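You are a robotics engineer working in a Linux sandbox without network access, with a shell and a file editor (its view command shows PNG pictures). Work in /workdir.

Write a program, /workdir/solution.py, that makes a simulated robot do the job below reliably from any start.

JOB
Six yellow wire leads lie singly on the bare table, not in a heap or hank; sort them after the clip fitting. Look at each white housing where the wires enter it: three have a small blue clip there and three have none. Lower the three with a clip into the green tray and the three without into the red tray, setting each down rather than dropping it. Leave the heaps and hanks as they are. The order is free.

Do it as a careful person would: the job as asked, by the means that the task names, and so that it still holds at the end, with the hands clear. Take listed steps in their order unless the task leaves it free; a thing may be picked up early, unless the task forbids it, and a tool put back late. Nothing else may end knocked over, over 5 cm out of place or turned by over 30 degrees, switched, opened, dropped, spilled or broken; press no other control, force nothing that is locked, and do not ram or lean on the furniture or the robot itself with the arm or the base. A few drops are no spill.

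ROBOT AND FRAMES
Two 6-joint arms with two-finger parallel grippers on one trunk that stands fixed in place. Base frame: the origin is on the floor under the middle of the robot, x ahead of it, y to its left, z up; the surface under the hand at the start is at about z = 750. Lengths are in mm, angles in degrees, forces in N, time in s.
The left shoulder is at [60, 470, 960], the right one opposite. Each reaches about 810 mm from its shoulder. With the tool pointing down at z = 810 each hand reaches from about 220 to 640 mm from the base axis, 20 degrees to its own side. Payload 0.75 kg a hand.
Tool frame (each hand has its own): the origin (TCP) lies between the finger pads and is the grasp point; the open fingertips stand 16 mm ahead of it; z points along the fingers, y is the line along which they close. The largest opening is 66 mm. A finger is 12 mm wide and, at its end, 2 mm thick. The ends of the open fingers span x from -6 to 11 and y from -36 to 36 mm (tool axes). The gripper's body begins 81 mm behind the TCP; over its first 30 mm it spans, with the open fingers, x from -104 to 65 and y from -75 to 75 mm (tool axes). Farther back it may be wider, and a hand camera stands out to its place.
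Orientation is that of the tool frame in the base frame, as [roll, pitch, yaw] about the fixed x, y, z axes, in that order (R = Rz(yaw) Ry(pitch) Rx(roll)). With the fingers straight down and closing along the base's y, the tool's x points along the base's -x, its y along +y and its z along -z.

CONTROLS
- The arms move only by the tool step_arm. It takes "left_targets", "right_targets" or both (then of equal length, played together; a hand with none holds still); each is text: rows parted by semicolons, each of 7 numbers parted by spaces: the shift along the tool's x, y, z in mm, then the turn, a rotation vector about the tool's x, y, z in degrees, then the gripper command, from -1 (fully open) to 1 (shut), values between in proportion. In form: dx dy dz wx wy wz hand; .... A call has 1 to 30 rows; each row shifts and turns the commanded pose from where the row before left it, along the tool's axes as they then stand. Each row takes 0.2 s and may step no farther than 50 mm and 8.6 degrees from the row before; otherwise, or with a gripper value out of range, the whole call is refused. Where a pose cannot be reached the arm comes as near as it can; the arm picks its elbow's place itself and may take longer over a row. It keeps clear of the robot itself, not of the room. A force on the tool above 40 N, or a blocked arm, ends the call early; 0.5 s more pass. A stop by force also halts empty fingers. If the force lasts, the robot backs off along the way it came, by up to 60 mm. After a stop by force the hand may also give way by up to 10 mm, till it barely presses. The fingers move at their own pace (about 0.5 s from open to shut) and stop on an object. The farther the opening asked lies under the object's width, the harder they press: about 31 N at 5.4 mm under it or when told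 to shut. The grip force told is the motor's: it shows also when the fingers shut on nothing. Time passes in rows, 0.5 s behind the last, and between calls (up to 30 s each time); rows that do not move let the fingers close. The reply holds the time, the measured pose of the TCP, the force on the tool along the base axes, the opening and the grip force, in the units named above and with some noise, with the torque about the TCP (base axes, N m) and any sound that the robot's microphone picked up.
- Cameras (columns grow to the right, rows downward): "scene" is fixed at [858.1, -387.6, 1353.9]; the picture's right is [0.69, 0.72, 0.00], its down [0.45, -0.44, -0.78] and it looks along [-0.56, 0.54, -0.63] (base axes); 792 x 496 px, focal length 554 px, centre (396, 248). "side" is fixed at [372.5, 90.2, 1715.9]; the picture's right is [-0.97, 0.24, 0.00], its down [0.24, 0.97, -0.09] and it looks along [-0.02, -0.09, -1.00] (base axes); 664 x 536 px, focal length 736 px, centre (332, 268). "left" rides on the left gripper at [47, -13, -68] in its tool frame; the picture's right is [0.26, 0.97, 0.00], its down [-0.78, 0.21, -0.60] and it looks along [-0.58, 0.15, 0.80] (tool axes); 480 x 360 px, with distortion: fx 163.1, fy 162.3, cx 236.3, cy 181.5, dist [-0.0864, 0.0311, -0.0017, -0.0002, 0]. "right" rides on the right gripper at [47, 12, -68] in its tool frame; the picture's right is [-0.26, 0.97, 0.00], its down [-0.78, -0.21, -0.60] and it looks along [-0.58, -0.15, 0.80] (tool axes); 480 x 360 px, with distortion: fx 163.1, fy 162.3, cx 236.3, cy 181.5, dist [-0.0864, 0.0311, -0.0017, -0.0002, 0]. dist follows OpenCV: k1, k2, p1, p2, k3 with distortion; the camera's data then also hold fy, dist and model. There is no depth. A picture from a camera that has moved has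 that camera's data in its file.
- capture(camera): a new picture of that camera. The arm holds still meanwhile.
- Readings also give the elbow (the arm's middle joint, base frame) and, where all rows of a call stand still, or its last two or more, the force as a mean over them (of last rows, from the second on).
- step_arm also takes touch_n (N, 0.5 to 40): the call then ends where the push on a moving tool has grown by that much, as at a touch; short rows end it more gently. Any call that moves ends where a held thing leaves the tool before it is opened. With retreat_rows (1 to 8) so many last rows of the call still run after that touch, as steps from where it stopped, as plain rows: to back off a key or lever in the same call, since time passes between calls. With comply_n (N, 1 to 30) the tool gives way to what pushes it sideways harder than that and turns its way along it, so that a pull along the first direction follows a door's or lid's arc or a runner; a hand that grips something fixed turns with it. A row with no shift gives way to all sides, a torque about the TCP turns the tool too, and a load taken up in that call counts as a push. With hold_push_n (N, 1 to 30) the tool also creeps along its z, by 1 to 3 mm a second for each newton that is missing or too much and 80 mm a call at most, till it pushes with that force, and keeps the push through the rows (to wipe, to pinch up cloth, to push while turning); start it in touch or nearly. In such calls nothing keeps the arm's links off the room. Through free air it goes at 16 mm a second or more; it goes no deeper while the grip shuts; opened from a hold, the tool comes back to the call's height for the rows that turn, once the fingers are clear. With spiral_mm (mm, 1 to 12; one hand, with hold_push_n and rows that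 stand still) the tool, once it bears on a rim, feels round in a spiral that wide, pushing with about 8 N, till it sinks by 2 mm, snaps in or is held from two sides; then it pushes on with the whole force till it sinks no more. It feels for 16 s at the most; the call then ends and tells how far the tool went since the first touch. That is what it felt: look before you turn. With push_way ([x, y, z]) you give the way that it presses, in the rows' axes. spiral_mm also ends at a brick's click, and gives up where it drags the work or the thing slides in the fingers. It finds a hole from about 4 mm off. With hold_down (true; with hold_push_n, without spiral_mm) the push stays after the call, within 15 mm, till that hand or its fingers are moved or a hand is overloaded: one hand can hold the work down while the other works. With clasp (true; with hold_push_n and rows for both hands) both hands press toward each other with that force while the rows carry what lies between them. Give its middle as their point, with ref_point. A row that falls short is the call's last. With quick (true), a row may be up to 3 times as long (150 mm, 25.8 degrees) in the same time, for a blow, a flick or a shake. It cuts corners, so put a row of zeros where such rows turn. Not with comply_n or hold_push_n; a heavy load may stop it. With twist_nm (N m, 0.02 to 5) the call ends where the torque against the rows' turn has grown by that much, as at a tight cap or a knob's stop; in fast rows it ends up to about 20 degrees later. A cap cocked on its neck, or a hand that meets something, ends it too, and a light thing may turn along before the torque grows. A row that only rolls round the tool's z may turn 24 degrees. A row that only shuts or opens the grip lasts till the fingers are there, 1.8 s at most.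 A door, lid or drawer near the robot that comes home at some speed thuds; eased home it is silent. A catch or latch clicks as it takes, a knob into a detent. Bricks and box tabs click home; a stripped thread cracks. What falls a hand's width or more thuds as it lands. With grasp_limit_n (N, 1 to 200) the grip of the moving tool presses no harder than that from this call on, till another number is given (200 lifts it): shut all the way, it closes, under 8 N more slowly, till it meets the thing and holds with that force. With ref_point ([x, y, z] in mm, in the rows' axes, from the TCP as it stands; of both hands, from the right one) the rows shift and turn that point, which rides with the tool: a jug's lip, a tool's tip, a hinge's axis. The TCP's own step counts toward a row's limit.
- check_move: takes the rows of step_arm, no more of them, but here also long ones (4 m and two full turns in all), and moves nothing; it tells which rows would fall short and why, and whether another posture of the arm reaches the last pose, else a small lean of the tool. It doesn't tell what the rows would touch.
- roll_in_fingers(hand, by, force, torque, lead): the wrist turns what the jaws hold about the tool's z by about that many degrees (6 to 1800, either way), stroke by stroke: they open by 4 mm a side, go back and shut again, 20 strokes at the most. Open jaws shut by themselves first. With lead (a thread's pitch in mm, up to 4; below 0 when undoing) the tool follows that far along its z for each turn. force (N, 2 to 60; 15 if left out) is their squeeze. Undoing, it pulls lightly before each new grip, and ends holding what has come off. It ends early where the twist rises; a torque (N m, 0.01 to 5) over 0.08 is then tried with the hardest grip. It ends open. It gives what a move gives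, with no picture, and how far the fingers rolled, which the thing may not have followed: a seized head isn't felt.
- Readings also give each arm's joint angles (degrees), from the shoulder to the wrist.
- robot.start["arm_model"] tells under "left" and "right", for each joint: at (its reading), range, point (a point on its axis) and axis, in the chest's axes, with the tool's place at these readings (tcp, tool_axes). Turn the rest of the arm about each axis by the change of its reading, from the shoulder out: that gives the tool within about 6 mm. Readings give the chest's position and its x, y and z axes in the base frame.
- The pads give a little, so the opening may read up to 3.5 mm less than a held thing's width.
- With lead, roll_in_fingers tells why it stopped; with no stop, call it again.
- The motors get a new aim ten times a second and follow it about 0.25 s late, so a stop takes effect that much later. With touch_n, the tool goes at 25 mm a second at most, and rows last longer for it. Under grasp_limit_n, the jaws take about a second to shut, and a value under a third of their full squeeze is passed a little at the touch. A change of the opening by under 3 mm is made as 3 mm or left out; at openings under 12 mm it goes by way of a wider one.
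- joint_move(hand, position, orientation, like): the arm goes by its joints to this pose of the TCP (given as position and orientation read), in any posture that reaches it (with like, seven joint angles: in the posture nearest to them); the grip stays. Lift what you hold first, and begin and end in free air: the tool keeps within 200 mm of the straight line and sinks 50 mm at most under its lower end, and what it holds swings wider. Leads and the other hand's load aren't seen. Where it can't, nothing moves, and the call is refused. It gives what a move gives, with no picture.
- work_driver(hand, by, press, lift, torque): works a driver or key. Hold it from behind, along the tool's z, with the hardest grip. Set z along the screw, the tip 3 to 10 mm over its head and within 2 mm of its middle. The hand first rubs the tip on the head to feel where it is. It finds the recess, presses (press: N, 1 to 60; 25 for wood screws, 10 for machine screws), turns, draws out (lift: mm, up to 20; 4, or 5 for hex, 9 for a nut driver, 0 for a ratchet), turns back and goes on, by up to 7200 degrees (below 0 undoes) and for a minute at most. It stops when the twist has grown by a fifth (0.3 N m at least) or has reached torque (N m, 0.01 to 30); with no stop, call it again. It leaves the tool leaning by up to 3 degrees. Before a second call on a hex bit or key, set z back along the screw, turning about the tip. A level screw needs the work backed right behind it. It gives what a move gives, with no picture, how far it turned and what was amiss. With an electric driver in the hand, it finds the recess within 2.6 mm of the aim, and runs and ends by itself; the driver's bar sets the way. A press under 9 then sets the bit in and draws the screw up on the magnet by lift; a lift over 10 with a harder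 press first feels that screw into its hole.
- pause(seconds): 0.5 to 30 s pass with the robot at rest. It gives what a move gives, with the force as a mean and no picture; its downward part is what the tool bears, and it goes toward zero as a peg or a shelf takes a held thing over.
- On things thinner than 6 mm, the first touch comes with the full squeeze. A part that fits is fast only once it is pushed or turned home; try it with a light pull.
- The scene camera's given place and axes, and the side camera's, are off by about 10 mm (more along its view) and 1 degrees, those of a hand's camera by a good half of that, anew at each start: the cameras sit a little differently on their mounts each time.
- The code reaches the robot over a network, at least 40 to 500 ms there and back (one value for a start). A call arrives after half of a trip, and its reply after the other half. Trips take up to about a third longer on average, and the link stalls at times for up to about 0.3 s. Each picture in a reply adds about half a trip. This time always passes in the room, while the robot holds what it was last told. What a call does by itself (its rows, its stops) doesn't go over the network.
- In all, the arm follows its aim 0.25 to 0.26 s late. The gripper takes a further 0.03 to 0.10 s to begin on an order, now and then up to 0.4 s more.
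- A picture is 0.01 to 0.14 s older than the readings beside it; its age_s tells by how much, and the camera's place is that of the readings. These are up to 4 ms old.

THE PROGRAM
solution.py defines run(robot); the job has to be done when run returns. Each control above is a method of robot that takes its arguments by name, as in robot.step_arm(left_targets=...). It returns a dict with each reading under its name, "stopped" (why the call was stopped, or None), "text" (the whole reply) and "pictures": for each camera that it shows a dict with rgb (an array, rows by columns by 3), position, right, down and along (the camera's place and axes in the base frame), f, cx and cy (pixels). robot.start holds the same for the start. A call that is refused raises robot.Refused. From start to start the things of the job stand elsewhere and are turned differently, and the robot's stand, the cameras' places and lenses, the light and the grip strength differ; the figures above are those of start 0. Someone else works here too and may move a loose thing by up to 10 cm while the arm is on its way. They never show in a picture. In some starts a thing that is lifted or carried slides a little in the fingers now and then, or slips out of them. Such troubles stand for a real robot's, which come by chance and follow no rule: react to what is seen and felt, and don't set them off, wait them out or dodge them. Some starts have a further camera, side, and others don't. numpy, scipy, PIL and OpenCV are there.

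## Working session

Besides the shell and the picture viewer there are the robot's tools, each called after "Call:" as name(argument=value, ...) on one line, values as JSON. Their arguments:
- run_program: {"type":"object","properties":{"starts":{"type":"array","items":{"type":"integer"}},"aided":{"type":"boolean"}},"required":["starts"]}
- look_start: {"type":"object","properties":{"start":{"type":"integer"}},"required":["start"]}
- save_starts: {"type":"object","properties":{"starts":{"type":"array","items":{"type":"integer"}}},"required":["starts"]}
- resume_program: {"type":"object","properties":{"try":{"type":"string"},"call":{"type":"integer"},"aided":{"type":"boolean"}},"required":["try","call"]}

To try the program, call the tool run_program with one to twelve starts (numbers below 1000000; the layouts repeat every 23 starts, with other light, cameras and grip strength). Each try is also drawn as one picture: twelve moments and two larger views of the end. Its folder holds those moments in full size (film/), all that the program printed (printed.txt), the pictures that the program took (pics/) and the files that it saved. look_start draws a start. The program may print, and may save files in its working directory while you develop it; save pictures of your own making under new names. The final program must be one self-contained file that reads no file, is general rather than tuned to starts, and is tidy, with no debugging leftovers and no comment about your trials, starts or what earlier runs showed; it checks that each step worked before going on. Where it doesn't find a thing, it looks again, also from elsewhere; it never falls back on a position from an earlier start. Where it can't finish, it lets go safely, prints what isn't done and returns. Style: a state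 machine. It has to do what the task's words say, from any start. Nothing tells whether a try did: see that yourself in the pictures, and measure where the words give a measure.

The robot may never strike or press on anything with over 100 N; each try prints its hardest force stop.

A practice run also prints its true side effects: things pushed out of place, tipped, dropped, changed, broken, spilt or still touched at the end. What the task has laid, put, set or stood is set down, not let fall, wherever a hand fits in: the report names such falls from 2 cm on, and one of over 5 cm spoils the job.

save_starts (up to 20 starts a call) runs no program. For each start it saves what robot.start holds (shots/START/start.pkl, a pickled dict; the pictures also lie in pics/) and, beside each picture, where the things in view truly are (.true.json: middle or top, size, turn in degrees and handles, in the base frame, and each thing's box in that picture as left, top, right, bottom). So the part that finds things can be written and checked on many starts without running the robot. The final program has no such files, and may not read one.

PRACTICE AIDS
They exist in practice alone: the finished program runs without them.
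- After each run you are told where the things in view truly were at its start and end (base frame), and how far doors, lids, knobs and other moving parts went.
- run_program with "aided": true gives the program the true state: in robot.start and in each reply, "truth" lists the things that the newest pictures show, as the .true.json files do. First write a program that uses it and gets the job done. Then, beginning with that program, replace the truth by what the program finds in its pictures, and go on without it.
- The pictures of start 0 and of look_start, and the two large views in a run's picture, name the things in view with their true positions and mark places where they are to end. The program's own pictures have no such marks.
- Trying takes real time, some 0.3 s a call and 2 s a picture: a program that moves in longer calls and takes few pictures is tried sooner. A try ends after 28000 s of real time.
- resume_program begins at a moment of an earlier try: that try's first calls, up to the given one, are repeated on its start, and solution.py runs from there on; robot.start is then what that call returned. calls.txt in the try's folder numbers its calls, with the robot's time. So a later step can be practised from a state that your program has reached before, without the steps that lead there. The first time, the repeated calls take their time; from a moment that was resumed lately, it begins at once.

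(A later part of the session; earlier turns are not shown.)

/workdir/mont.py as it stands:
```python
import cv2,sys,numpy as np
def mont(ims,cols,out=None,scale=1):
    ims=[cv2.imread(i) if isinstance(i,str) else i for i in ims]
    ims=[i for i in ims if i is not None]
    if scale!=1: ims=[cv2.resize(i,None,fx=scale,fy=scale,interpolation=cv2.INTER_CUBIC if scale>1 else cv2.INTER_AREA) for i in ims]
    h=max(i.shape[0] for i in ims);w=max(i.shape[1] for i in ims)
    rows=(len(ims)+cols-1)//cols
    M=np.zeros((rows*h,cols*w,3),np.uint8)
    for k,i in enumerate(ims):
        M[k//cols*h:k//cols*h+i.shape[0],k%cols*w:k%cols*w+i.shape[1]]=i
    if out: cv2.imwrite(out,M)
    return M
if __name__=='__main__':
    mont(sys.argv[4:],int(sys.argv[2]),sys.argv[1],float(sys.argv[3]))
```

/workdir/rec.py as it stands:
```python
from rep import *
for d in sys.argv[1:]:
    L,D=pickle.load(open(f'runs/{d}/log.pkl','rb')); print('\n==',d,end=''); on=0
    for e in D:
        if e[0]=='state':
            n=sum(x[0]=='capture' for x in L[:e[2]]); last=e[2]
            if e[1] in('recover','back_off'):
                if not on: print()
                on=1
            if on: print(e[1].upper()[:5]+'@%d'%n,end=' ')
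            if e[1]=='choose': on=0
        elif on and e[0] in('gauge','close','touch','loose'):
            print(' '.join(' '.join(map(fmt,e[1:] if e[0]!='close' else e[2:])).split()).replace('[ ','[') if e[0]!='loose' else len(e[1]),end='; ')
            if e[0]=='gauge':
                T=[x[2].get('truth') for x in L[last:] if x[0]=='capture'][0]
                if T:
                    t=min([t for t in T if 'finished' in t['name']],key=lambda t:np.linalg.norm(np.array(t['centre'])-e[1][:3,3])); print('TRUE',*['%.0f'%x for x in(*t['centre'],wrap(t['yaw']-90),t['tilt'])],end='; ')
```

```bash
cd /workdir && cat parts/a_geom.py parts/b_see.py
```

```text
"""Sorts six single wire leads: those with a blue clip into the green tray, the others into the red one.

The job is a state machine (`Sorter`):

    survey -> calibrate -> choose -> inspect -> read_clip -> plan -> grasp
           -> carry -> line_up -> set_down -> verify -> choose ... -> count

`search` looks for missing leads and `hand_over` passes one to the other arm by way of the table.
`back_off`, `put_back`, `recover` and `gauge` lead back into the cycle after a mishap.
Lengths are in mm and angles in degrees; a frame is a 4 x 4 matrix, in the base frame unless told otherwise.
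"""
import contextlib
import copy
import itertools

import cv2
import numpy as np
from scipy import ndimage
from scipy.optimize import least_squares

TABLE = 750.0
WORK_AREA = ((130, 720), (-400, 400))   # the part of the table that the hands serve
HOUSING = np.array([24.0, 11.0, 8.0])   # a housing's x points along its wires
WIRE = 136.0                            # from a housing's middle to its wires' tips
TRAY = np.array([166.0, 85.0, 26.0])
TRAY_WALL = 4.0
TRAY_FLOOR = 4.0
SAFE = TABLE + 105                      # fingertips this high clear everything
CARRY = 39.0                            # a carried housing clears the trays' rims
TURNING = 320.0                         # this far out, swinging wires clear the robot
RELEASE = 17.0                          # the opening that lets a housing go
CLEAR = 0.06                            # wires show at least this clearly
EACH = 3                                # leads for each tray
PLATFORM = (178.0, 855.0)               # the gripper keeps ahead of this x or above this z
TIP = np.array([3.0, 0.0, 16.0])        # between the fingertips, in the tool frame


# ---------------------------------------------------------------- geometry

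def wrap(angle, period=360.0):
    return (angle + period / 2) % period - period / 2


def heading(vector):
    return float(np.degrees(np.arctan2(vector[1], vector[0])))


def unit(vectors):
    return vectors / (np.linalg.norm(vectors, axis=-1, keepdims=True) + 1e-9)


def grid(*axes):
    """Every combination of the axes' values, one in a row."""
    return np.stack(np.meshgrid(*axes, indexing="ij"), -1).reshape(-1, len(axes)).astype(float)


GRIPPER = grid([-104, 65], [-75, 75], [-81])   # the corners of its body, in the tool frame


def shift(x=0.0, y=0.0, z=0.0):
    frame = np.eye(4)
    frame[:3, 3] = x, y, z
    return frame


def turn(x=0.0, y=0.0, z=0.0):
    """The frame turned by a rotation vector."""
    frame = np.eye(4)
    frame[:3, :3] = cv2.Rodrigues(np.radians([x, y, z]))[0]
    return frame


def framed(origin, axes):
    """The frame with this origin and, as nearly as can be, these axes."""
    u, _, v = np.linalg.svd(np.transpose(axes))
    frame = shift(*origin)
    frame[:3, :3] = u @ v
    return frame


def turn_vector(frame):
    return np.degrees(cv2.Rodrigues(frame[:3, :3])[0].ravel())


def inverse(frame):
    return np.linalg.inv(frame)


def apply(frame, points):
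    return np.tensordot(points, frame[:3, :3], (-1, 1)) + frame[:3, 3]


def lying(x, y, yaw, z=TABLE):
    """The frame of something that lies level."""
    return shift(x, y, z) @ turn(z=yaw)


def plan_of(frame):
    return np.array([frame[0, 3], frame[1, 3], heading(frame[:3, 0])])


def apart(a, b):
    """The level distance between two frames."""
    return float(np.linalg.norm(a[:2, 3] - b[:2, 3]))


def outside(frame, size, points):
    """How far points lie outside a level rectangle; below 0 within it."""
    over = np.abs(apply(inverse(frame), points)[..., :2]) - size[:2] / 2
    return np.linalg.norm(np.maximum(over, 0), axis=-1) + np.minimum(over.max(-1), 0)


def outside_hull(corners, pixels):
    """How far pixels lie outside the convex hull of some corners."""
    hull = corners[cv2.convexHull(corners.astype(np.float32), returnPoints=False)[:, 0]]
    normals = unit((np.roll(hull, -1, 0) - hull)[:, ::-1] * [1, -1])
    return (pixels @ normals.T - (hull * normals).sum(1)).max(1)


def lean_and_yaw(tool):
    """Splits a tool frame's turn into its lean from straight down and its yaw."""
    axis = np.cross([0, 0, -1], tool[:3, 2])
    lean = unit(axis) * np.degrees(np.arctan2(np.linalg.norm(axis), -tool[2, 2]))
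    return lean, heading((turn(*-lean) @ tool)[:3, 0])


def fingers_at(frame, pitch=0.0):
    """The tool frame that has its fingertips at a frame's origin and points down its z."""
    return frame @ turn(y=pitch) @ turn(x=180) @ shift(*-TIP)


# ------------------------------------------------------------------ seeing

class View:
    """A picture with the place that it was taken from."""

    def __init__(self, picture):
        self.rgb = np.asarray(picture["rgb"], np.float32)
        self.log = np.log(cv2.GaussianBlur(self.rgb, (0, 0), 0.6) + 8)
        self.frame = framed(picture["position"], [picture["right"], picture["down"], picture["along"]])
        self.focal = np.array([picture["f"], picture.get("fy", picture["f"])])
        self.centre = np.array([picture["cx"], picture["cy"]])
        self.lens = np.array(picture.get("dist", np.zeros(5)), float)
        self.free = np.ones(self.rgb.shape[:2], bool)   # not hidden by fingers
        self.joints = None

    def placed(self, frame):
        view = copy.copy(self)
        view.frame = frame
        return view

    def project(self, points):
        x, y, z = self.frame[:3, :3].T @ (points.reshape(-1, 3) - self.frame[:3, 3]).T
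        x, y = np.clip((x, y) / np.maximum(z, 1), -4, 4)
        k1, k2, p1, p2, k3 = self.lens
        r = x * x + y * y
        bent = x * k + 2 * p1 * x * y + p2 * (r + 2 * x * x), y * k + p1 * (r + 2 * y * y) + 2 * p2 * x * y
        return (np.stack(bent, -1) * self.focal + self.centre).reshape(*points.shape[:-1], 2)

    def rays(self, pixels):
        """The directions of some pixels, in the camera's axes."""
        flat = cv2.undistortPoints((pixels - self.centre) / self.focal, np.eye(3), self.lens)[:, 0]
        return unit(np.c_[flat, np.ones(len(flat))])

    def grain(self, point):
        """The length that one pixel covers at a point."""
        return float((point - self.frame[:3, 3]) @ self.frame[:3, 2] / self.focal[0])

    def flat(self, image, frame, xs, ys):
        """An image of this view redrawn on a frame's plane, indexed by x and y; 0 beyond the picture."""
        pixels = self.project(apply(frame, grid(xs, ys, [0]))).reshape(len(xs), len(ys), 2)
        return cv2.remap(image, np.clip(pixels, -9, 9999).astype(np.float32), None, cv2.INTER_LINEAR)

    def shows(self, pixels):
        """Which pixels lie in the picture and clear of the fingers."""
        return sample(np.pad(self.free, 1), pixels + 1, 0)

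    def covered(self, corners):
        """Where the picture shows a convex body with these corners."""
        hull = cv2.convexHull(np.rint(self.project(corners)).astype(np.int32))
        return cv2.fillConvexPoly(np.zeros(self.free.shape, np.uint8), hull, 1)

    def coloured(self, colour):
        """Where the picture has a tray's colour, or that of the table's wood."""
        r, g, b = np.moveaxis(cv2.GaussianBlur(self.log, (0, 0), 0.7), -1, 0)
        tint = r - g + 0.45 * (b - g)
        if colour == "red":
            return (tint > 0.22) & (r > g + 0.22) & (r > 3.8)
        if colour == "green":
            return (tint < -0.16) & (b < g) & (r < g - 0.06) & (g > 3.6)
        return (np.abs(tint) < 0.16) & (g > 4.2) & ((r > b + 0.1) | (g > 5)) & self.free


def sample(image, pixels, order=1):
    return ndimage.map_coordinates(image, [pixels[..., 1], pixels[..., 0]], order=order, mode="nearest")


def disc(size):
    return cv2.getStructuringElement(cv2.MORPH_ELLIPSE, (size, size))


def tray_corners():
    angles = np.radians(grid([0, 90, 180, 270], [1, 23, 45, 67, 89]).sum(1))
    rays = np.c_[np.cos(angles), np.sin(angles)]
    return np.vstack([np.c_[np.sign(rays) * (TRAY[:2] / 2 - 8) + rays * radius, np.full(len(rays), z)]
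                      for radius, z in ((8, TRAY[2]), (6, 0))])


TRAY_CORNERS = tray_corners()


def tray_misfit(view, frame, outline):
    """By about how many pixels the rays of an outline pass outside a tray."""
    rays, corners = outline @ view.frame[:3, :3].T, apply(frame, TRAY_CORNERS) - view.frame[:3, 3]
    steep = np.maximum(-rays[:, 2], 0.1)
    return outside_hull(corners[:, :2] / -corners[:, 2:], rays[:, :2] / steep[:, None]) * steep * view.focal[0]


def tray_outline(view, mask, frame):
    """The pixels of the outer border of the coloured patch that lies about where a tray would."""
    labels, _ = ndimage.label(cv2.morphologyEx(mask.astype(np.uint8), cv2.MORPH_OPEN, disc(3)))
    within = view.covered(apply(frame, TRAY_CORNERS * [1.1, 1.3, 1]))
    belongs = np.bincount(labels.ravel(), within.ravel()) > 20 + 0.5 * np.bincount(labels.ravel())
    patch = (belongs[labels] & (labels > 0)).astype(np.uint8)
    border = np.argwhere(patch - cv2.erode(patch, disc(3)))[:, ::-1]
    if len(border) < 40:
        return border
    border = border[outside_hull(border, border) > -2.5]
    slopes = np.gradient(cv2.GaussianBlur(patch.astype(np.float32), (0, 0), 2))
    outward = -unit(np.c_[sample(slopes[1], border), sample(slopes[0], border)])
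    across = border[:, None] + np.arange(-3, 3.6, 0.25)[:, None] * outward[:, None]
    colours = np.stack([sample(view.rgb[..., channel], across, 3) for channel in range(3)], -1)
    change = colours[:, -4:].mean(1) - colours[:, 2:8].mean(1)
    edge = np.gradient(np.einsum("nsc,nc->ns", colours, change), axis=1).argmax(1)
    sharp = (edge > 0) & (edge < across.shape[1] - 1) & sample(view.free, across[:, -1], 0)
    return across[np.arange(len(edge)), edge][sharp]


def find_tray(view, colour, near=None):
    """A tray's frame and the rays of its outline, or None."""
    mask = view.coloured(colour) & view.free
    spans = WORK_AREA if near is None else near[:2, 3, None] + [-240, 240]
    xs, ys = (np.arange(low, high, 4.0) for low, high in spans)
    evidence = np.where(mask, 1, -np.clip(view.log[..., 1] - 3.4, 0.2, 1)) * view.free
    evidence = view.flat(evidence, shift(z=TABLE + 20), xs, ys)
    best = (0, 0, 0, 0)
    for yaw in range(0, 180, 6):
        beyond = outside(turn(z=yaw), TRAY, grid(*[np.arange(-116, 117, 4)] * 2, [0])).reshape(59, 59)
        shape = (beyond < 0) - 0.7 * ((beyond > 4) & (beyond < 20))
        match = cv2.filter2D(evidence, -1, shape / np.sum(beyond < 0), borderType=cv2.BORDER_CONSTANT)
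        i, j = np.unravel_index(match.argmax(), match.shape)
        turned = 0 if near is None else abs(wrap(yaw - plan_of(near)[2], 180))
        best = max(best, (match[i, j] - turned / 600, xs[i], ys[j], yaw))
    match, *plan = best
    outline = tray_outline(view, mask, lying(*plan))
    if match < (0.8 if near is None else 0.15) or len(outline) < 40:
        return None
    outline = view.rays(outline)
    for scale in (3, 0.7):
        fit = least_squares(lambda p: tray_misfit(view, lying(*p), outline), plan, loss="cauchy", f_scale=scale)
        plan = fit.x
    grain = np.linalg.norm(view.frame[:3, 3] - lying(*plan)[:3, 3]) / view.focal[0]
    close = np.abs(fit.fun) < 2 + 4 / grain
    slopes = np.array([(tray_misfit(view, lying(*plan + step), outline) - fit.fun) * close for step in np.eye(3)])
    firmness = np.linalg.svd(slopes, compute_uv=False).min()
    DBG.append(('tray', colour, match, close.sum() * grain, close.mean(), firmness, np.median(np.abs(fit.fun))))  #D
    if firmness < 1 or close.mean() < 0.6 or close.sum() < max(40, 130 / grain):
        return None
    return lying(*plan), outline


def housing_contrast(view, frame, plans, step=1.2):
    """For housings at these plans in a frame: by how much their sides stand out, the weakest counting most."""
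    length, width, height = HOUSING
    step = max(step, 1.4 * view.grain(frame[:3, 3]))
    spread = np.linspace(-4, 4, 4)
    sides = [grid(sign * (length / 2 + np.array([-step, step])), spread) for sign in (1, -1)]
    sides += [grid(sign * (width / 2 - 0.3 + np.array([-step, step])), middle + spread)[:, ::-1]
              for sign in (1, -1) for middle in (6, -6)]
    turned = (np.array(sides) @ [1, 1j]) * np.exp(1j * np.radians(plans[:, 2, None, None]))
    flat = turned + (plans[:, :2] @ [1, 1j])[:, None, None]
    steps = []
    for z in (height, 0):
        points = apply(frame, np.stack([flat.real, flat.imag, np.full(flat.shape, z)], -1))
        level = sample(view.log[..., 2], view.project(points))
        steps.append(np.tanh(2 * (level[..., :4] - level[..., 4:])).mean(-1) / 2)
    sides = np.maximum(steps[0], 0.7 * steps[1])
    return sides.min(1), sides.mean(1)


def fit_housing(view, frame, reach=4.0, swing=82.0):
    """The housing that fits best near a frame, and how clearly it shows."""
    plan, span = np.zeros(3), np.array([reach, reach, swing])
    for counts in np.array([(5, 5, 11)] + [(5, 5, 5)] * 2):
        plans = plan + span * grid(*(np.linspace(-1, 1, count) for count in counts))
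        weakest, mean = housing_contrast(view, frame, plans)
        best = np.argmax(weakest + mean)
        plan, span = plans[best], span * 2 / counts
    return frame @ lying(*plan, 0), weakest[best]


def shows_housing(view, frame):
    """Whether a housing lies within a few millimetres of a frame."""
    return housing_contrast(view, frame, grid(range(-4, 5), range(-4, 5), [0]), step=3)[0].max() > 0.08


def lies_singly(view, frame, ground, margin=0.0, limit=0.06):
    """Whether a white thing here has bare ground round it, and hardly anything as white close by."""
    points = grid(np.arange(-36, 37, 2), np.arange(-30, 31, 2), [HOUSING[2] - 2])
    beyond = outside(np.eye(4), HOUSING, points)
    pixels = view.project(apply(frame, points))
    level = sample(view.log[..., 2], pixels)
    ring = (beyond > 6 + margin) & (beyond < 25)
    bare = ring & sample(ground, pixels, 0)
    if bare.sum() < 0.5 * ring.sum() or view.shows(pixels[ring]).mean() < 0.95:
        return False
    white, around = np.median(level[beyond < -2 - margin / 4]), np.percentile(level[bare], 45)
    crowd = np.mean(level[ring] > white - 0.35 * (white - around))
    return white > around + 0.1 and crowd < limit


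def in_heap(view, frame, trays):
    """Whether the table round a lead holds far more small, bright things than a few single leads would make."""
    xs, ys = np.arange(-60, 130, 2), np.arange(-74, 75, 2)
    busy = cv2.morphologyEx(view.flat(view.log[..., 2], frame, xs, ys), cv2.MORPH_TOPHAT, disc(11)).ravel() > 0.25
    points = apply(frame, grid(xs, ys, [0]))
    shown = view.shows(view.project(points))
    table = np.all([outside(tray, TRAY, points) > 12 for tray in trays], axis=0)
    return np.sum(busy & table & shown) > 0.13 * shown.sum()


def bright_spots(view, near, reach):
    """Level frames, round a frame and at its height, where something of a housing's size is bright."""
    xs, ys = (np.arange(max(low, middle - reach) - 30, min(high, middle + reach) + 30, 1.5)
              for middle, (low, high) in zip(np.clip(near[:2, 3], *np.transpose(WORK_AREA)), WORK_AREA))
    level = view.flat(view.log[..., 2], shift(z=near[2, 3] + 6), xs, ys)
    spots = cv2.morphologyEx(level, cv2.MORPH_OPEN, disc(5))
    spots = cv2.GaussianBlur(cv2.morphologyEx(spots, cv2.MORPH_TOPHAT, disc(15)), (0, 0), 3)
    peaks = (spots == cv2.dilate(spots, disc(13))) & (spots > 0.07) & (level > 4.3)
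    frames = [lying(xs[i], ys[j], 0, near[2, 3]) for i, j in np.argwhere(peaks[20:-20, 20:-20]) + 20]
    return [frame for frame in frames if view.grain(frame[:3, 3]) < 2.8]


def fitted_housings(view, spots, least):
    """The frames, either way round, of plain housings that show at bright spots with at least this contrast."""
    frames = []
    for frame, contrast in sorted((fit_housing(view, spot) for spot in spots), key=lambda fit: -fit[1]):
        top = view.flat(view.log[..., 2], frame @ shift(z=6), np.arange(-8, 9, 2), [-2, 0, 2])
        if contrast > least and np.ptp(top) < 0.9 * contrast and all(apart(frame, other) > 9 for other in frames):
            frames.append(frame)
    return frames


def single_housings(view, near, reach):
    """The frames, either way round, of the housings that lie singly on the bare table."""
    ground = view.coloured("wood")
    spots = bright_spots(view, lying(*plan_of(near)), reach)
    spots = [spot for spot in spots if lies_singly(view, spot, ground, 10, 0.16)]
    return [frame for frame in fitted_housings(view, spots, 0.08) if lies_singly(view, frame, ground)]


def loose_housings(view, near, reach, trays):
    """The frames of the leads that lie in a tray, on its rim or singly on any other ground."""
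    ground = view.free & ~view.coloured("red") & ~view.coloured("green")
    frames = fitted_housings(view, bright_spots(view, lying(*plan_of(near), TABLE + 10), reach), 0.13)
    frames = [facing_wires(view, frame) for frame in frames
              if lies_singly(view, frame, ground, limit=0.1)
              or any(outside(tray, TRAY, frame[:3, 3]) < 8 for tray in trays)]
    return [frame for frame in frames if trace_wires([view], frame, 70)[0] > CLEAR and not in_heap(view, frame, trays)]


def lies_within(berth, bend):
    """Whether a lead, given in a tray's frame, is inside the rim from its housing to its wires' tips."""
    ends = np.array([berth[:3, 3], apply(berth @ turn(z=bend), [WIRE, 0, 0])])
    return bool(np.all(np.abs(ends[:, :2]) < TRAY[:2] / 2 - [[13, 6], [-2, 2]]))


def housings_in(view, tray):
    """The frames, in a tray's frame, of the leads that lie wholly in it; their housings may touch."""
    xs, ys, around = np.arange(-83, 84), np.arange(-42, 43), np.arange(-18, 19)
    opening = view.covered(apply(tray, TRAY_CORNERS[:20] * [0.97, 0.94, 1]))
    level = view.flat(view.log[..., 2] * opening, tray @ shift(z=TRAY_FLOOR + 6), xs, ys)
    white = np.clip((level - np.median(level[15:-15, 12:-12]) - 0.2) / 0.2, 0, 1)
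    beyond = {yaw: outside(turn(z=yaw), HOUSING, grid(around, around, [0])).reshape(37, 37)
              for yaw in range(-36, 37, 3)}
    frames = []
    while True:
        matches = {yaw: cv2.filter2D(white, -1, (b < 0) - 0.25 * (np.abs(b - 2) < 2)) for yaw, b in beyond.items()}
        yaw = max(matches, key=lambda yaw: matches[yaw].max())
        i, j = np.unravel_index(matches[yaw].argmax(), white.shape)
        frame = lying(xs[i], ys[j], yaw + 180 * (xs[i] > 0), TRAY_FLOOR)
        away = outside(frame, HOUSING, grid(xs, ys, [0])).reshape(white.shape)
        if white[away < -0.5].mean() < 0.7:
            return frames
        white[away < 0.5] = 0
        DBG.append(('in tray', frame, trace_wires([view], tray @ frame)))  #D
        if lies_within(frame, trace_wires([view], tray @ frame)[1]):
            frames.append(frame)


def ridges(view, frame, xs, ys):
    """How strongly thin lines along a frame's x show at the height of a lead's wires."""
    flat = view.flat(view.log, frame @ shift(z=2.5), xs, ys)
    shade = np.stack([flat[..., 1], 2 * (flat[..., 1] - flat[..., 2])])
    shade = ndimage.uniform_filter1d(shade, 3, axis=1)[:, ::3]
    ridge = np.linalg.norm(shade - ndimage.median_filter(shade, (1, 1, 17)), axis=0)
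    return ndimage.gaussian_filter1d(np.minimum(ridge, 0.3), 1.5, axis=1)


def trace_wires(views, frame, length=WIRE):
    """Follows the wires from a housing's +x end: how clearly all views show them, and the angle to their tips."""
    xs, ys = np.arange(18, length - 2), np.arange(-70, 71)
    ridge = np.min([ridges(view, frame, xs, ys) for view in views], axis=0)
    part = (xs[::3] - HOUSING[0] / 2) / (WIRE - HOUSING[0] / 2)
    shapes = grid(np.arange(-50, 51, 2), np.arange(-20, 21, 2), np.arange(-4, 5, 2))
    shapes = shapes[np.abs(shapes @ [1, 4, 10]) < 40]
    curves = shapes @ [part, 4 * part * (1 - part), 10 * part * (1 - part) * (1 - 2 * part)]
    scores = np.sqrt(ridge)[np.arange(len(part)), np.rint(curves - ys[0]).astype(int)].mean(1) ** 2
    return scores.max(), heading([WIRE, shapes[scores.argmax(), 0]])


def facing_wires(view, frame):
    """A housing's frame turned so that its x points along the wires."""
    return max((frame, frame @ turn(z=180)), key=lambda way: trace_wires([view], way, 55)[0])


def propped(views, frame, eye):
    """From two views, the frame of a lead that may lie on top of something, and how clearly its housing shows.

    It was seen at this frame from `eye`, so it lies somewhere on that line of sight.
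    """
    sight = (eye - frame[:3, 3]) / (eye[2] - frame[2, 3])
    places = [shift(*sight * (TABLE + height - frame[2, 3])) @ frame for height in (0, 20, 40)]
    fits = [max((fit_housing(view, place, 5, 12) for place in places), key=lambda fit: fit[1]) for view in views]
    top = [0, 0, HOUSING[2]]
    pixels = np.ravel([view.project(apply(seen, top)) for view, (seen, _) in zip(views, fits)])
    foot = least_squares(lambda p: np.ravel([view.project(p + top) for view in views]) - pixels, frame[:3, 3]).x
    level = lying(*foot[:2], heading(sum(seen[:3, 0] for seen, _ in fits)), max(foot[2], TABLE))
    frames = [level @ turn(y=np.degrees((level[2, 3] - TABLE - tips) / WIRE)) for tips in range(0, 71, 5)]
    return max(frames, key=lambda tilted: trace_wires(views, tilted)[0]), min(contrast for _, contrast in fits)


def blue_area(view, frame):
    """The area, in square mm, that shows blue where the wires enter a housing."""
    flat = view.flat(view.log, frame @ shift(z=HOUSING[2]), np.arange(-4, 20, 0.5), np.arange(-6, 6.1, 0.5))
    blue = flat[..., 2] - flat[..., 0]
    return np.sum(blue[24:] > np.median(blue[:20, 6:-6]) + 0.25) / 4


def finger_corners(width, length):
    """For each finger, points along its four edges in the tool frame."""
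    back, near, outer = grid(np.arange(0, length, 2), [0, 1], [0, 1]).T
    points = np.c_[np.where(near, 8.4 + 0.21 * back, -1.3 - 0.36 * back),
                   width / 2 + np.where(outer, 2.3 + 0.41 * back, 0.1 * back), TIP[2] - back]
    return np.array([points, points * [1, -1, 1]])


def finger_edges(width):
    """Lines of points along the fingers' edges in the tool frame, each with the side on which it is free."""
    for corners, side in zip(finger_corners(width, 32), (1, -1)):
        yield corners[11::4], side
        yield np.linspace(corners[2], corners[0], 8)[2:-2], -side
        yield corners[8::4], -side


def find_mount(views, mount, width):
    """A hand camera's true place in the tool frame, from where it sees the dark fingers,
    and the share of their edges that shows."""
    def outline(change):
        eye = views[0].placed(mount @ shift(*change[:3]) @ turn(*change[3:]))
        lines = [(eye.project(points), side) for points, side in finger_edges(width)]
        normals = [side * unit(np.gradient(line, axis=0))[:, ::-1] * [1, -1] for line, side in lines]
        return np.vstack([line for line, _ in lines]), np.vstack(normals)

    brightest = np.max([view.rgb.mean(2) for view in views], axis=0)
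    level = cv2.GaussianBlur(np.log(brightest + 10), (0, 0), 1)
    slides = grid(*[np.arange(-32, 33)] * 2)[:, None]
    best = (-1, None)
    for depth in range(-27, 28, 3):
        pixels, normals = outline([0, 0, depth, 0, 0, 0])
        steps = sample(level, pixels + slides + 2 * normals) - sample(level, pixels + slides - 2 * normals)
        scores = np.clip(steps, -0.3, 0.9).mean(1)
        best = max(best, (scores.max(), pixels + slides[scores.argmax()]), key=lambda entry: entry[0])
    change = np.r_[least_squares(lambda c: (outline([*c, 0, 0, 0])[0] - best[1]).ravel(), np.zeros(3)).x, 0, 0, 0]
    for _ in range(2):
        pixels, normals = outline(change)
        across = pixels[:, None] + np.arange(-5, 5.1, 0.1)[:, None] * normals[:, None]
        level = sample(brightest, across, 3)
        edges = across[np.arange(len(pixels)), np.gradient(level, axis=1).argmax(1)]
        clear = level[:, -1] > 1.6 * level[:, 0]
        change = least_squares(lambda c: np.r_[((edges - outline(c)[0]) * normals).sum(1) * clear / 0.3,
                                               c / [4, 4, 8, 0.5, 0.5, 0.5]], change, loss="soft_l1").x
    return mount @ shift(*change[:3]) @ turn(*change[3:]), clear.mean()
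```

```bash
cd /workdir && cat parts/c_arm.py parts/d_cal.py parts/e_plan.py
```

```text
# -------------------------------------------------------------------- arms

class Blocked(Exception):
    """A move was out of reach or was stopped."""


class Arm:
    """One arm with its gripper and hand camera. Its poses are true ones: the readings, corrected by `zero`."""

    JOINTS = [0, 1, 3, 4, 5, 6]
    OPEN = 66.0

    def __init__(self, robot, side):
        self.robot, self.side = robot, side
        self.sign = 1 if side == "left" else -1
        model = robot.start["arm_model"][side]
        chest = framed(robot.start["chest position"], robot.start["chest axes"])
        self.home = np.array(model["at"])[self.JOINTS]
        self.twist_limit = np.abs(model["range"][-1]).min() - 7
        self.points = apply(chest, model["point"])[self.JOINTS]
        self.axes = unit(np.array(model["axis"])[self.JOINTS] @ chest[:3, :3].T)
        self.home_tool = chest @ framed(model["tcp"], model["tool_axes"])
        self.shoulder, elbow, wrist = self.points[[1, 2, 4]]
        self.wrist = apply(inverse(self.home_tool), wrist)
        self.stretch = 0.962 * (np.linalg.norm(elbow - self.shoulder) + np.linalg.norm(wrist - elbow))
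        self.zero = np.zeros(6)
        self.lag = np.array([[-0.1, -1.8, -0.5, -0.1, -0.2, -0.15], [0.1, 0.7, 0.4, 0.1, 0.2, 0.15]])
        self.read(robot.start)
        self.command = self.joints
        self.opening = self.OPEN
        self.told_mount = inverse(self.tool) @ View(robot.start["pictures"][side]).frame
        self.mount = self.told_mount

    def read(self, reply):
        self.joints = np.array(reply[self.side + "_joint angles"], float)[self.JOINTS]
        self.width = reply[self.side + "_grip_width"]
        self.push = reply[self.side + "_contact_force"][2]

    @property
    def tool(self):
        return self.forward(self.joints + self.zero)

    @property
    def tip(self):
        return apply(self.tool, TIP)

    def chain(self, joints):
        """The tool frame at some joint angles, and how it changes with each of them."""
        frame, axes, points = np.eye(4), [], []
        for axis, point, angle in zip(self.axes, self.points, joints - self.home):
            axes.append(frame[:3, :3] @ axis)
            points.append(frame[:3, :3] @ point + frame[:3, 3])
            step = turn(*axis * angle)
            step[:3, 3] = point - step[:3, :3] @ point
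            frame = frame @ step
        tool = frame @ self.home_tool
        return tool, np.c_[np.radians(np.cross(axes, tool[:3, 3] - points)), axes].T

    def forward(self, joints):
        return self.chain(joints)[0]

    def bearing_and_twist(self, tool):
        """The way from the shoulder to the wrist, and the hand's turn from its middle position."""
        bearing = heading(apply(tool, self.wrist) - self.shoulder)
        return bearing, wrap(lean_and_yaw(tool)[1] - bearing - 180)

    def solve(self, tool, seed=None):
        """The joint angles for a tool frame, or None."""
        bearing, twist = self.bearing_and_twist(tool)
        joints = np.array([-self.sign * bearing, 40, 70, 0, 70, self.sign * twist] if seed is None else seed)
        for _ in range(30):
            now, change = self.chain(joints)
            miss = np.r_[tool[:3, 3] - now[:3, 3], turn_vector(tool @ inverse(now))]
            if np.abs(miss).max() < 0.01:
                return joints
            step = np.linalg.solve(change.T @ change + 1e-4 * np.eye(6), change.T @ miss)
            joints = joints + step * min(1, 20 / np.abs(step).max())
        return None

    def reaches(self, tool, slack=0.0):
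        body = apply(tool, GRIPPER)
        return (np.linalg.norm(apply(tool, self.wrist) - self.shoulder) < self.stretch + slack
                and np.all((body[:, 0] > PLATFORM[0]) | (body[:, 2] > PLATFORM[1]))
                and abs(self.sign * self.bearing_and_twist(tool)[1] - self.zero[5]) < self.twist_limit + slack / 3)

    def leaned(self, tool, pivot):
        """A tool frame turned about a point, and leaned towards the shoulder, just enough to be in reach."""
        x, y = unit(pivot[:2] - self.shoulder[:2])
        for lean, yaw in itertools.product(range(0, 51, 2), (0, -5, 5, -10, 10, -15, 15)):
            frame = shift(*pivot) @ turn(y * lean, -x * lean) @ turn(z=yaw) @ shift(*-pivot) @ tool
            if self.reaches(frame):
                return frame
        raise Blocked("out of reach")

    def look(self):
        """A new picture of the hand's camera, at its true place."""
        view = View(self.robot.capture(camera=self.side)["pictures"][self.side])
        view.joints = self.solve(view.frame @ inverse(self.told_mount), self.joints)
        self.mask_fingers(view)
        return self.corrected(view, self.zero)

    def mask_fingers(self, view):
        fingers = [view.placed(self.mount).covered(corners) for corners in finger_corners(self.width, 76)]
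        view.free = cv2.dilate(sum(fingers), disc(7)) == 0

    def corrected(self, view, zero):
        return view.placed(self.forward(view.joints + zero) @ self.mount)

    def viewpoint(self, target, distance, yaw):
        """A tool frame from which the camera sees a point in the middle of what the fingers leave free."""
        spot = self.mount[:3, 3] * [1, 0, 1] + apply(turn(y=-12), [0, 0, distance])
        return self.leaned(shift(*target) @ turn(z=yaw) @ turn(x=180) @ shift(*-spot), target)

    def path(self, start, goal, pace):
        """Tool frames that take the fingertips along a straight line and turn the hand the way it can go."""
        ends = [np.r_[apply(t, TIP), lean_and_yaw(t)[0], sum(self.bearing_and_twist(t)) + 180] for t in (start, goal)]
        way = ends[1] - ends[0]
        count = int(max(np.linalg.norm(way[:3]), 4 * np.linalg.norm(way[3:])) / pace) + 1
        for v in np.linspace(*ends, count + 1)[1:]:
            yield fingers_at(shift(*v[:3]) @ turn(*v[3:6]) @ turn(z=v[6]))

    def move(self, *goals, pace=30.0, rest=3):
        """Goes through some tool frames, each joint's command running ahead by what its friction holds it back."""
        joints, start = self.joints + self.zero, self.tool
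        ahead, run, commands = self.command - self.joints, np.zeros(6), []
        for goal in goals:
            for tool in self.path(start, goal, pace):
                new = self.solve(tool, joints)
                if new is None:
                    raise Blocked("out of reach")
                step, joints = new - joints, new
                run = np.clip(run + step, -1, 1)
                lag = np.where(step > 0, self.lag[1], self.lag[0])
                ahead = ahead + (lag - ahead) * np.minimum(np.abs(step) / 0.3, 1)
                commands.append(joints - self.zero + ahead)
            start = goal
        taken = self.send(commands + commands[-1:] * rest)
        DBG.append(('move', self.side, goal, self.tool, run, self.command - self.joints, self.joints))  #D
        for way, ran in enumerate((run < -0.9, run > 0.9)):
            surprise = np.clip(self.command - self.joints - self.lag[way], -0.6, 0.6) * ran * taken
            self.lag += 0.35 * surprise
            self.lag[way] += 0.15 * surprise
        if np.linalg.norm(self.tip - apply(goals[-1], TIP)) > 30:
            raise Blocked("the hand fell short")

    def send(self, commands):
        """Plays some joint commands as rows; tells whether the robot took them all in full."""
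        rows, reached, last = [], [self.command], self.forward(self.command)
        hand = 1 - 2 * self.opening / self.OPEN
        for command in commands:
            step = inverse(last) @ self.forward(command)
            parts = int(max(np.linalg.norm(step[:3, 3]) / 48, np.linalg.norm(turn_vector(step)) / 8.3)) + 1
            for between in np.linspace(reached[-1], command, parts + 1)[1:]:
                tool = self.forward(between)
                step, last = inverse(last) @ tool, tool
                rows.append(" ".join("%.4f" % v for v in (*step[:3, 3], *turn_vector(step), hand)))
                reached.append(between)
        for first in range(0, len(rows), 30):
            batch = rows[first:first + 30]
            reply = self.robot.step_arm(**{self.side + "_targets": ";".join(batch)})
            self.read(reply)
            self.command = reached[first + len(batch)]
            if reply["stopped"]:
                self.command = self.joints
                raise Blocked(reply["stopped"])
            if "out of reach" in reply["text"]:
                self.command = self.joints + np.clip(self.command - self.joints, *self.lag)
                return False
        return True

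    def grip(self, opening):
        if opening != self.opening:
            self.opening = opening
            self.send([self.command] * 2)

    def travel(self, goal):
        """Takes the empty hand to a tool frame, above everything on the table."""
        def raised(tool):
            return self.leaned(shift(z=SAFE - apply(tool, TIP)[2]) @ tool, np.r_[apply(tool, TIP)[:2], SAFE])

        self.move(*[raised(tool) for tool in (self.tool, goal) if apply(tool, TIP)[2] < SAFE - 10], goal)

    def touch_down(self, goal, depth=10):
        """Lowers the hand till something bears it, and takes the push off; gives its height over the goal."""
        def height():
            return self.tip[2] - apply(goal, TIP)[2]

        drag = np.inf
        for above, pace in ((14, 8), (6, 4)):
            self.move(shift(z=above) @ goal, pace=pace, rest=1)
            drag = min(drag, self.push)
            if height() > above + 5:
                break
        for _ in range(20):
            before = height()
            taken = self.send([self.solve(shift(z=-2) @ self.forward(self.command), self.command)])
            if not taken or height() < -depth or (self.push > max(drag, 4) + 3 and before - height() < 0.8):
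                break
        self.send([self.joints + 0.3 * (self.command - self.joints)])
        return height()

    def rise(self, height):
        raised = shift(z=height) @ self.tool
        self.move(self.leaned(raised, apply(raised, TIP)), pace=12)

    def park(self):
        self.travel(fingers_at(lying(300, self.sign * 340, 180, TABLE + 240)))

    def holds(self):
        return HOUSING[2] - 3.5 < self.width < HOUSING[1] + 2.5


def fit_zero(arm, views, trays, housings):
    """The joints' offsets with which all views agree best on the things they show, and the misfit in pixels.

    A tray is a list of (view number, frame, outline), a housing one of (view number, frame, pixel).
    """
    def misfit(values):
        placed = [arm.corrected(view, values[:6]) for view in views]
        plans = values[6:].reshape(-1, 3)
        errors = [np.zeros(0)]
        for plan, sightings in zip(plans, trays):
            errors += [tray_misfit(placed[n], lying(*plan), outline[::len(outline) // 30])
                       for n, _, outline in sightings]
        for plan, sightings in zip(plans[len(trays):], housings):
            top = np.r_[plan[:2], TABLE + HOUSING[2]]
            errors += [np.tile(placed[n].project(top) - pixel, 4) for n, _, pixel in sightings]
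        return np.concatenate(errors)

    def weighted(values, scale):
        errors = misfit(values) / scale
        return np.r_[np.sign(errors) * np.sqrt(np.log1p(errors ** 2)), values[:6] / [0.1, 0.5, 0.5, 2, 2, 3]]

    values = np.concatenate([arm.zero] + [plan_of(sightings[-1][1]) for sightings in trays + housings])
    for scale in (3, 1):
        values = least_squares(weighted, values, args=(scale,), ftol=1e-3, max_nfev=25).x
    return values[:6], np.abs(misfit(values))


def calibrate(arm, views, trays):
    """Finds the camera's mount and the joints' offsets from several views; tells whether these agree."""
    arm.mount, clearness = find_mount(views, arm.told_mount, arm.OPEN)
    for view in views:
        arm.mask_fingers(view)
    outlines = []
    for colour, near in trays.items():
        found = [find_tray(arm.corrected(view, arm.zero), colour, near) for view in views]
        outlines.append([(n, *tray) for n, tray in enumerate(found) if tray is not None])
    outlines = [sightings for sightings in outlines if sightings]
    if max(map(len, outlines), default=0) < 3:
        return False
    zero, _ = fit_zero(arm, views, outlines, [])
    DBG.append(('zero1', zero))  #D
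    housings = []
    for n, view in enumerate(arm.corrected(view, zero) for view in views):
        for frame in single_housings(view, view.frame, 250):
            same = [sightings for sightings in housings if apart(sightings[0][1], frame) < 20]
            if not same:
                housings.append([])
            (same or housings)[-1].append((n, frame, view.project(apply(frame, [0, 0, HOUSING[2]]))))
    zero, misfit = fit_zero(arm, views, outlines, [sightings for sightings in housings if len(sightings) > 1])
    DBG.append(('zero2', zero, np.percentile(misfit, [50, 90, 97]), [len(s) for s in outlines], [len(s) for s in housings], clearness))  #D
    if clearness < 0.6 or np.median(misfit) > 1.2 or np.percentile(misfit, 85) > 3:
        return False
    arm.zero = zero
    DBG.append(('cal', arm.side, zero))  #D
    return True


# ---------------------------------------------------------------- planning

class Lead:
    """A lead as it lies, and how it is to be taken and laid down."""

    def __init__(self, frame):
        self.frame = frame      # at the foot of its housing
        self.bend = 0.0         # the angle between its housing and the way to its wires' tips
        self.eye = None         # where it was seen from after a mishap
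        self.colour = None      # of the tray that it belongs in
        self.tries = 0
        self.doubted = False    # a last look between the open fingers once failed to show it
        self.pitch = 0.0        # of the fingers on its housing
        self.grasp = None
        self.opening = None
        self.felt = 0.0         # how much higher than expected the fingers met the table
        self.berth = None       # its frame in the tray's frame
        self.perched = False    # it was let go on top of something in the tray


FOOTPRINT = grid(np.linspace(-0.5, 0.5, 7), [-0.5, 0, 0.5], [0]) * HOUSING


def clash(tool, opening, trays, housings):
    """How deep the fingers would cut into a tray's wall or a housing; below 0, the room that is left."""
    points = apply(tool, finger_corners(opening, 36).reshape(-1, 3))
    between = apply(tool, TIP + FOOTPRINT)
    depths = [-99.0]
    for tray in trays:
        beyond = outside(tray, TRAY, points[points[:, 2] < TABLE + TRAY[2]])
        depths += list(beyond + TRAY_WALL if outside(tray, TRAY, apply(tool, TIP)) < 0 else -beyond)
    for housing in housings:
        low = np.vstack([points[points[:, 2] < housing[2, 3] + HOUSING[2]], between])
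        depths += list(-outside_hull(low[:, :2], apply(housing, FOOTPRINT)[:, :2]))
    return max(depths)


def crowding(depth):
    return max(depth + 4, 0) ** 2


def carried(frame, pitch):
    """The tool frame that holds a lead above a place, with its wires raised."""
    return fingers_at(shift(z=CARRY) @ frame @ turn(y=-9), pitch)


def cheapest(options, extra):
    """The least total of the options' own costs and an extra one that takes longer to work out."""
    best = (np.inf, None)
    for cost, *option in sorted(options):
        if cost >= best[0]:
            break
        more, result = extra(*option)
        best = min(best, (cost + more, result), key=lambda entry: entry[0])
    return best


def plan_grasp(arm, lead, pitch, trays, others):
    """The cost of the best grasp at this pitch, with its tool frame and opening."""
    def judge(roll, yaw, opening):
        tool = fingers_at(lead.frame @ turn(z=yaw) @ turn(x=roll), pitch)
        if not arm.reaches(tool) or not arm.reaches(shift(z=CARRY) @ tool):
            return np.inf, None
        return crowding(clash(tool, opening, trays, others)), (tool, opening)

    options = itertools.product((0, -8, 8, -14, 14), (0, -9, 9), (26, 20))
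    return cheapest([(2 * abs(roll) + 4 * abs(yaw) + 26 - opening, roll, yaw, opening)
                     for roll, yaw, opening in options], judge)


def plan_berth(arm, lead, pitch, tray, others):
    """The cost of the best way to lay a lead lengthwise into a tray, with its frame in the tray's."""
    def judge(end, aside, tip, roll, tilt):
        chord = np.degrees((tip - 0.6 * aside) / WIRE)
        gap = 4 + HOUSING[1] / 2 * abs(np.radians(chord - lead.bend))
        berth = (turn(z=end) @ shift(TRAY_WALL + gap + (HOUSING[0] - TRAY[0]) / 2, aside, TRAY_FLOOR)
                 @ turn(z=chord) @ turn(y=-tilt) @ turn(x=roll) @ turn(z=-lead.bend))
        tool = fingers_at(tray @ berth, pitch)
        if not arm.reaches(tool) or not arm.reaches(carried(tray @ berth, pitch)):
            return np.inf, None
        swing = abs(arm.bearing_and_twist(tool)[1] - twist)
        return crowding(clash(tool, HOUSING[1] + 2, [tray], others)) / 2 + swing / 20, berth

    twist = arm.bearing_and_twist(arm.tool)[1]
    spread = 3 * (len(others) < EACH - 1)   # the first ones leave room between them
    options = itertools.product((0, 180), range(-24, 25, 3), (0, -18, 18), range(-24, 25, 6), (3, 12))
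    return cheapest([(spread * max(21 - abs(aside), 0) + abs(tip) / 3 + abs(roll) + 2 * tilt,
                      end, aside, tip, roll, tilt) for end, aside, tip, roll, tilt in options], judge)


def unexplained(frames, known, gap):
    """The frames that are left when each known one has claimed the nearest."""
    left, claimed = dict(enumerate(frames)), set()
    pairs = sorted((apart(a, b), i, k) for i, a in left.items() for k, b in enumerate(known))
    for distance, i, k in pairs:
        if distance < gap and i in left and k not in claimed:
            del left[i]
            claimed.add(k)
    return list(left.values())
```

```bash
cd /workdir && cat rep.py; cat parts/rec.py parts/dev_tail.py; cat ends.py; ls runs | tail -30; python3 rep.py 030_start120 "+in tray" | tail -80
```

```text
from lib import *
np.set_printoptions(precision=1)
def fmt(x):
    if isinstance(x,np.ndarray) and x.shape==(4,4): return str(np.r_[plan_of(x),x[2,3]])
    if isinstance(x,(float,np.floating)): return '%.2f'%x
    if isinstance(x,(list,tuple)): return '('+' '.join(map(fmt,x))+')'
    return str(x)
if __name__=='__main__':
  only=[a[1:] for a in sys.argv[1:] if a[0]=='+']
  for d in [a for a in sys.argv[1:] if a[0]!='+']:
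    L,D=pickle.load(open(f'runs/{d}/log.pkl','rb')); print('\n=====',d,end='')
    for e in D:
        if only and e[0] not in only: continue
        if e[0]=='state': print('\n' if e[1] in('choose','calibrate','plan','carry','recover') else '',e[1].upper()+'@%d'%sum(n=='capture' for n,_,_ in L[:e[2]]),end=' ')
        elif only or e[0] not in('move','single','tray','zero1','cal','in tray'): print(('\n' if only else '')+' '.join(' '.join(map(fmt,e[1:])).split()).replace('[ ','['),end='; ')

import pickle
LOG=[];DBG=[]
class Rec:
    def __init__(s,robot):
        s._r=robot; s.start=robot.start; s.Refused=robot.Refused; LOG.append(('start',{},robot.start))
    def __getattr__(s,n):
        f=getattr(s._r,n)
        def g(**k):
            r=f(**k); LOG.append((n,k,r)); return r
        return g

_run=run
def run(robot):
    try: _run(Rec(robot))
    finally: pickle.dump((LOG,DBG),open('log.pkl','wb'))
from lib import *
ims=[]
for d in [d for p in sys.argv[1:] for d in sorted(glob.glob('runs/'+p+'*'))]:
    for side,c in(('left','green'),('right','red')):
        f=sorted(glob.glob(d+f'/pics/*_{side}.png'))[-1]
        j=json.load(open(f[:-4]+'.json')); j['rgb']=cv2.imread(f)[...,::-1]; v=View(j)
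        t=find_tray(v,c,v.frame)
        im=v.flat(v.rgb,t[0]@shift(z=10),np.arange(-100,100,.8),np.arange(-52,52,.8)).astype(np.uint8)[...,::-1].copy() if t else cv2.resize(cv2.imread(f),(130,250))
        cv2.putText(im,d.split('start')[1],(2,14),0,.5,(0,255,255),1); ims.append(im)
mont(ims,12,'v/m.png',1)
024_start108
025_start108
025_start109
026_start103
026_start106
026_start108
026_start110
027_start101
027_start104
027_start106
027_start110
028_start101
028_start104
028_start106
028_start110
029_start112
029_start113
029_start114
029_start115
029_start116
029_start117
029_start118
029_start119
029_start120
029_start121
029_start122
029_start131
030_start112
030_start119
030_start120

===== 030_start120
[-63.0 -21.0 6.0 4.0] (0.28 -8.37); 
[-63.0 -22.0 6.0 4.0] (0.28 -8.37); 
[-62.0 11.0 -6.0 4.0] (0.29 10.82); 
[-62.0 12.0 -6.0 4.0] (0.29 10.01); 
[-60.0 -10.0 6.0 4.0] (0.29 -3.37); 
[-64.0 -23.0 6.0 4.0] (0.28 3.37); 
[63.0 16.0 -174.0 4.0] (0.26 -1.68); 
[62.0 -16.0 174.0 4.0] (0.22 -5.04); 
[63.0 16.0 -174.0 4.0] (0.27 -2.53); 
[60.0 -22.0 174.0 4.0] (0.20 16.39); 
[63.0 -1.0 -174.0 4.0] (0.18 -4.21); 
[62.0 26.0 -165.0 4.0] (0.24 -3.37); 
[60.0 -20.0 174.0 4.0] (0.20 15.61); 
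[63.0 0.0 -174.0 4.0] (0.17 -11.63); 
[61.0 27.0 -156.0 4.0] (0.21 -7.54); 
[59.0 -21.0 174.0 4.0] (0.20 15.61); 
[63.0 0.0 -174.0 4.0] (0.21 -12.44); 
[61.0 27.0 -156.0 4.0] (0.22 -10.82); 
[61.0 26.0 -165.0 4.0] (0.27 -3.37); 
[59.0 -22.0 174.0 4.0] (0.20 14.83); 
[62.0 -2.0 -174.0 4.0] (0.22 -5.04); 
[59.0 -19.0 174.0 4.0] (0.22 14.04); 
[63.0 2.0 -174.0 4.0] (0.21 -12.44); 
[61.0 28.0 -156.0 4.0] (0.23 -7.54); 
[-63.0 7.0 -6.0 4.0] (0.29 10.82); 
[-64.0 -27.0 6.0 4.0] (0.28 -9.19); 
[-60.0 -13.0 15.0 4.0] (0.27 -12.44); 
```

```bash
cd /workdir && python3 rep.py 030_start120 | tail -40; cat runs/030_start120/printed.txt; cat crop.py; cat lib.py | head -60
```

```text
===== 030_start120 SURVEY@0 
 CALIBRATE@1 [-0.0 -0.4 -0.7 0.4 -0.7 3.4] [0.6 1.7 2.1] (6 6) (5 1 1 2 1) 1.00; 
 CALIBRATE@7 [-0.0 -0.1 -0.2 -0.1 -2.7 -0.8] [0.4 1.5 4.2] (6 4) (4 6 1 1 1) 1.00; 
 CALIBRATE@13 
 CHOOSE@13  INSPECT@13 [338.3 -34.9 -89.5 750.0] 0.22 -8.37;  READ_CLIP@14 [337.4 -36.4 -88.0 750.0] 0.43 0.00 0.17 [1.4 -1.0 1.5]; 
 PLAN@15 64.81 0 26 [-0.0 0.0 0.0] [-62.3 -21.0 6.7 4.0] [-0.0 -0.4] -9.82;  GRASP@15 [-0.7 -2.2 2.0]; 
 CARRY@16  LINE_UP@16 [-1.8 0.7 0.9];  SET_DOWN@17 [1.2 2.5 5.0];  VERIFY@17 
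 CHOOSE@18  INSPECT@18 [398.8 -34.3 -89.5 750.0] 0.18 6.71;  READ_CLIP@19 [397.7 -36.1 -89.5 750.0] 0.43 0.00 0.21 [1.8 -1.1 0.0]; 
 PLAN@20 62.09 0 26 [-0.0 0.0 0.0] [-62.8 12.0 -2.0 4.0] [0.1 -0.2] 6.71;  GRASP@20 [-0.4 -1.9 3.6]; 
 CARRY@21  LINE_UP@21 [-2.8 1.4 1.0];  SET_DOWN@22 [4.2 3.7 2.0];  VERIFY@22 
 CHOOSE@23  INSPECT@23 [459.7 -35.3 -89.5 750.0] 0.27 0.84;  READ_CLIP@24 [458.2 -35.6 -90.5 750.0] 0.41 0.00 0.14 [0.3 -1.4 -1.1]; 
 PLAN@25 70.74 0 26 [-0.1 -8.0 -0.0] [-63.0 -9.0 0.4 4.0] [0.1 -0.3] 1.93;  GRASP@25 [1.9 2.6 6.6]; 
 CARRY@26  LINE_UP@26 [-2.1 -0.7 0.7];  SET_DOWN@27 [1.7 2.9 2.2];  VERIFY@27 
 CHOOSE@28  INSPECT@28 [335.6 180.6 -89.5 750.0] 0.25 -1.68;  READ_CLIP@29 [338.6 179.6 -90.5 750.0] 0.17 20.25 0.25 [1.0 3.0 -1.1]; 
 PLAN@30 31.88 0 26 [0.0 0.0 0.0] [62.5 18.0 -174.9 4.0] [0.1 -0.0] -0.59;  GRASP@30 [-0.4 -0.3 3.9]; 
 CARRY@31  LINE_UP@31 [0.6 3.4 0.2];  SET_DOWN@32 [1.7 -0.2 3.2];  VERIFY@32 
 CHOOSE@33  INSPECT@33 [395.2 180.9 -89.5 750.0] 0.21 5.04;  READ_CLIP@34 [398.5 180.7 -88.9 750.0] 0.31 23.00 0.25 [0.2 3.2 0.5]; 
 PLAN@35 34.36 0 26 [-0.0 0.0 0.0] [62.1 -18.0 170.9 4.0] [0.1 0.0] 4.50;  GRASP@35 [-0.4 -1.3 4.4]; 
 CARRY@36  LINE_UP@36 [1.2 1.5 0.0];  SET_DOWN@37 [2.6 -2.7 2.2];  VERIFY@37 
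 CHOOSE@38  INSPECT@38 [455.4 180.7 -89.5 750.0] 0.16 -6.71;  READ_CLIP@39 [458.2 181.0 -89.6 750.0] 0.26 23.50 0.23 [-0.2 2.8 -0.2]; 
 PLAN@40 35.99 0 26 [-0.0 0.0 0.0] [62.4 -0.0 -173.5 4.0] [0.1 -0.0] -6.53;  GRASP@40 [-0.2 -0.2 5.8]; 
 CARRY@41  LINE_UP@41 [2.7 1.9 0.6];  SET_DOWN@42 [0.6 -0.5 0.8];  VERIFY@42 
 RECOVER@44 ([544.7 158.5 4.5 760.0]);  GAUGE@45 [544.6 158.2 2.4 759.0] 1.04 0.41 0.18 -11.63;  READ_CLIP@47 [548.1 156.5 3.5 759.0] 0.38 29.25 0.28 [3.4 -1.8 1.1]; 
 PLAN@48 
 CHOOSE@48  COUNT@48 Trying again: the lead doesn't lie well in its tray
Done: three leads with a clip lie in the green tray, three without in the red one.
from lib import *
ims=[]
for a in sys.argv[1:]:
    d,ns=a.split(':')
    for n in ns.split(','):
        f=glob.glob(f'runs/{d}/pics/{int(n):03d}_*.png')[0] if n[0]!='-' else sorted(glob.glob(f'runs/{d}/pics/*_left.png'))[int(n)]
        j=json.load(open(f[:-4]+'.json')); im=cv2.imread(f); j['rgb']=im[...,::-1]; v=View(j)
        lab,_=ndimage.label(cv2.morphologyEx(v.coloured('red' if 'right' in f else 'green').astype(np.uint8),cv2.MORPH_CLOSE,disc(9))); k=np.bincount(lab.ravel())[1:].argmax()+1
        p=np.argwhere(lab==k); c=(p.min(0)+p.max(0))/2; s=int(np.ptp(p,axis=0).max()*1.1)
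        im=cv2.resize(cv2.getRectSubPix(im,(s,s),tuple(c[::-1])),(320,320),interpolation=cv2.INTER_CUBIC)
        cv2.putText(im,d.split('start')[1]+':'+os.path.basename(f)[:3],(2,16),0,.6,(0,255,255),2); ims.append(im)
mont(ims,min(5,len(ims)),'v/m.png',1)
import os; os.environ["OMP_NUM_THREADS"]=os.environ["OPENBLAS_NUM_THREADS"]="1"
import pickle,glob,json,os,time,sys
DBG=[]
for f in sorted(glob.glob('/workdir/parts/[a-y]_*.py')): exec(compile(open(f).read(),f,'exec'))
from cam import shot
from mont import mont
np.set_printoptions(precision=2,suppress=True,linewidth=200,floatmode='fixed',sign=' ')
def truths(T):
    H=[lying(*t['centre'][:2],t['yaw']-90) for t in T if 'finished' in t['name']]
    Y={('red' if 'rework' in t['name'] else 'green'):lying(*t['centre'][:2],t['yaw']) for t in T if 'tray' in t['name'] and ('rework' in t['name'] or 'pass' in t['name'])}
    return H,Y
```

```bash
cd /workdir && ls runs/030_start120/pics | grep png | tail -22 | tr '\n' ' '; python3 crop.py 030_start120:-1,-2,-3,-4,-5,-6,-7,-8,-11,-12
```

```text
171_left.png 179_left.png 193_left.png 196_left.png 200_left.png 208_left.png 216_left.png 232_left.png 235_left.png 239_left.png 247_left.png 254_left.png 269_left.png 271_left.png 273_left.png 275_left.png 278_left.png 281_left.png 284_left.png 286_left.png 289_left.png 292_right.png 
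```

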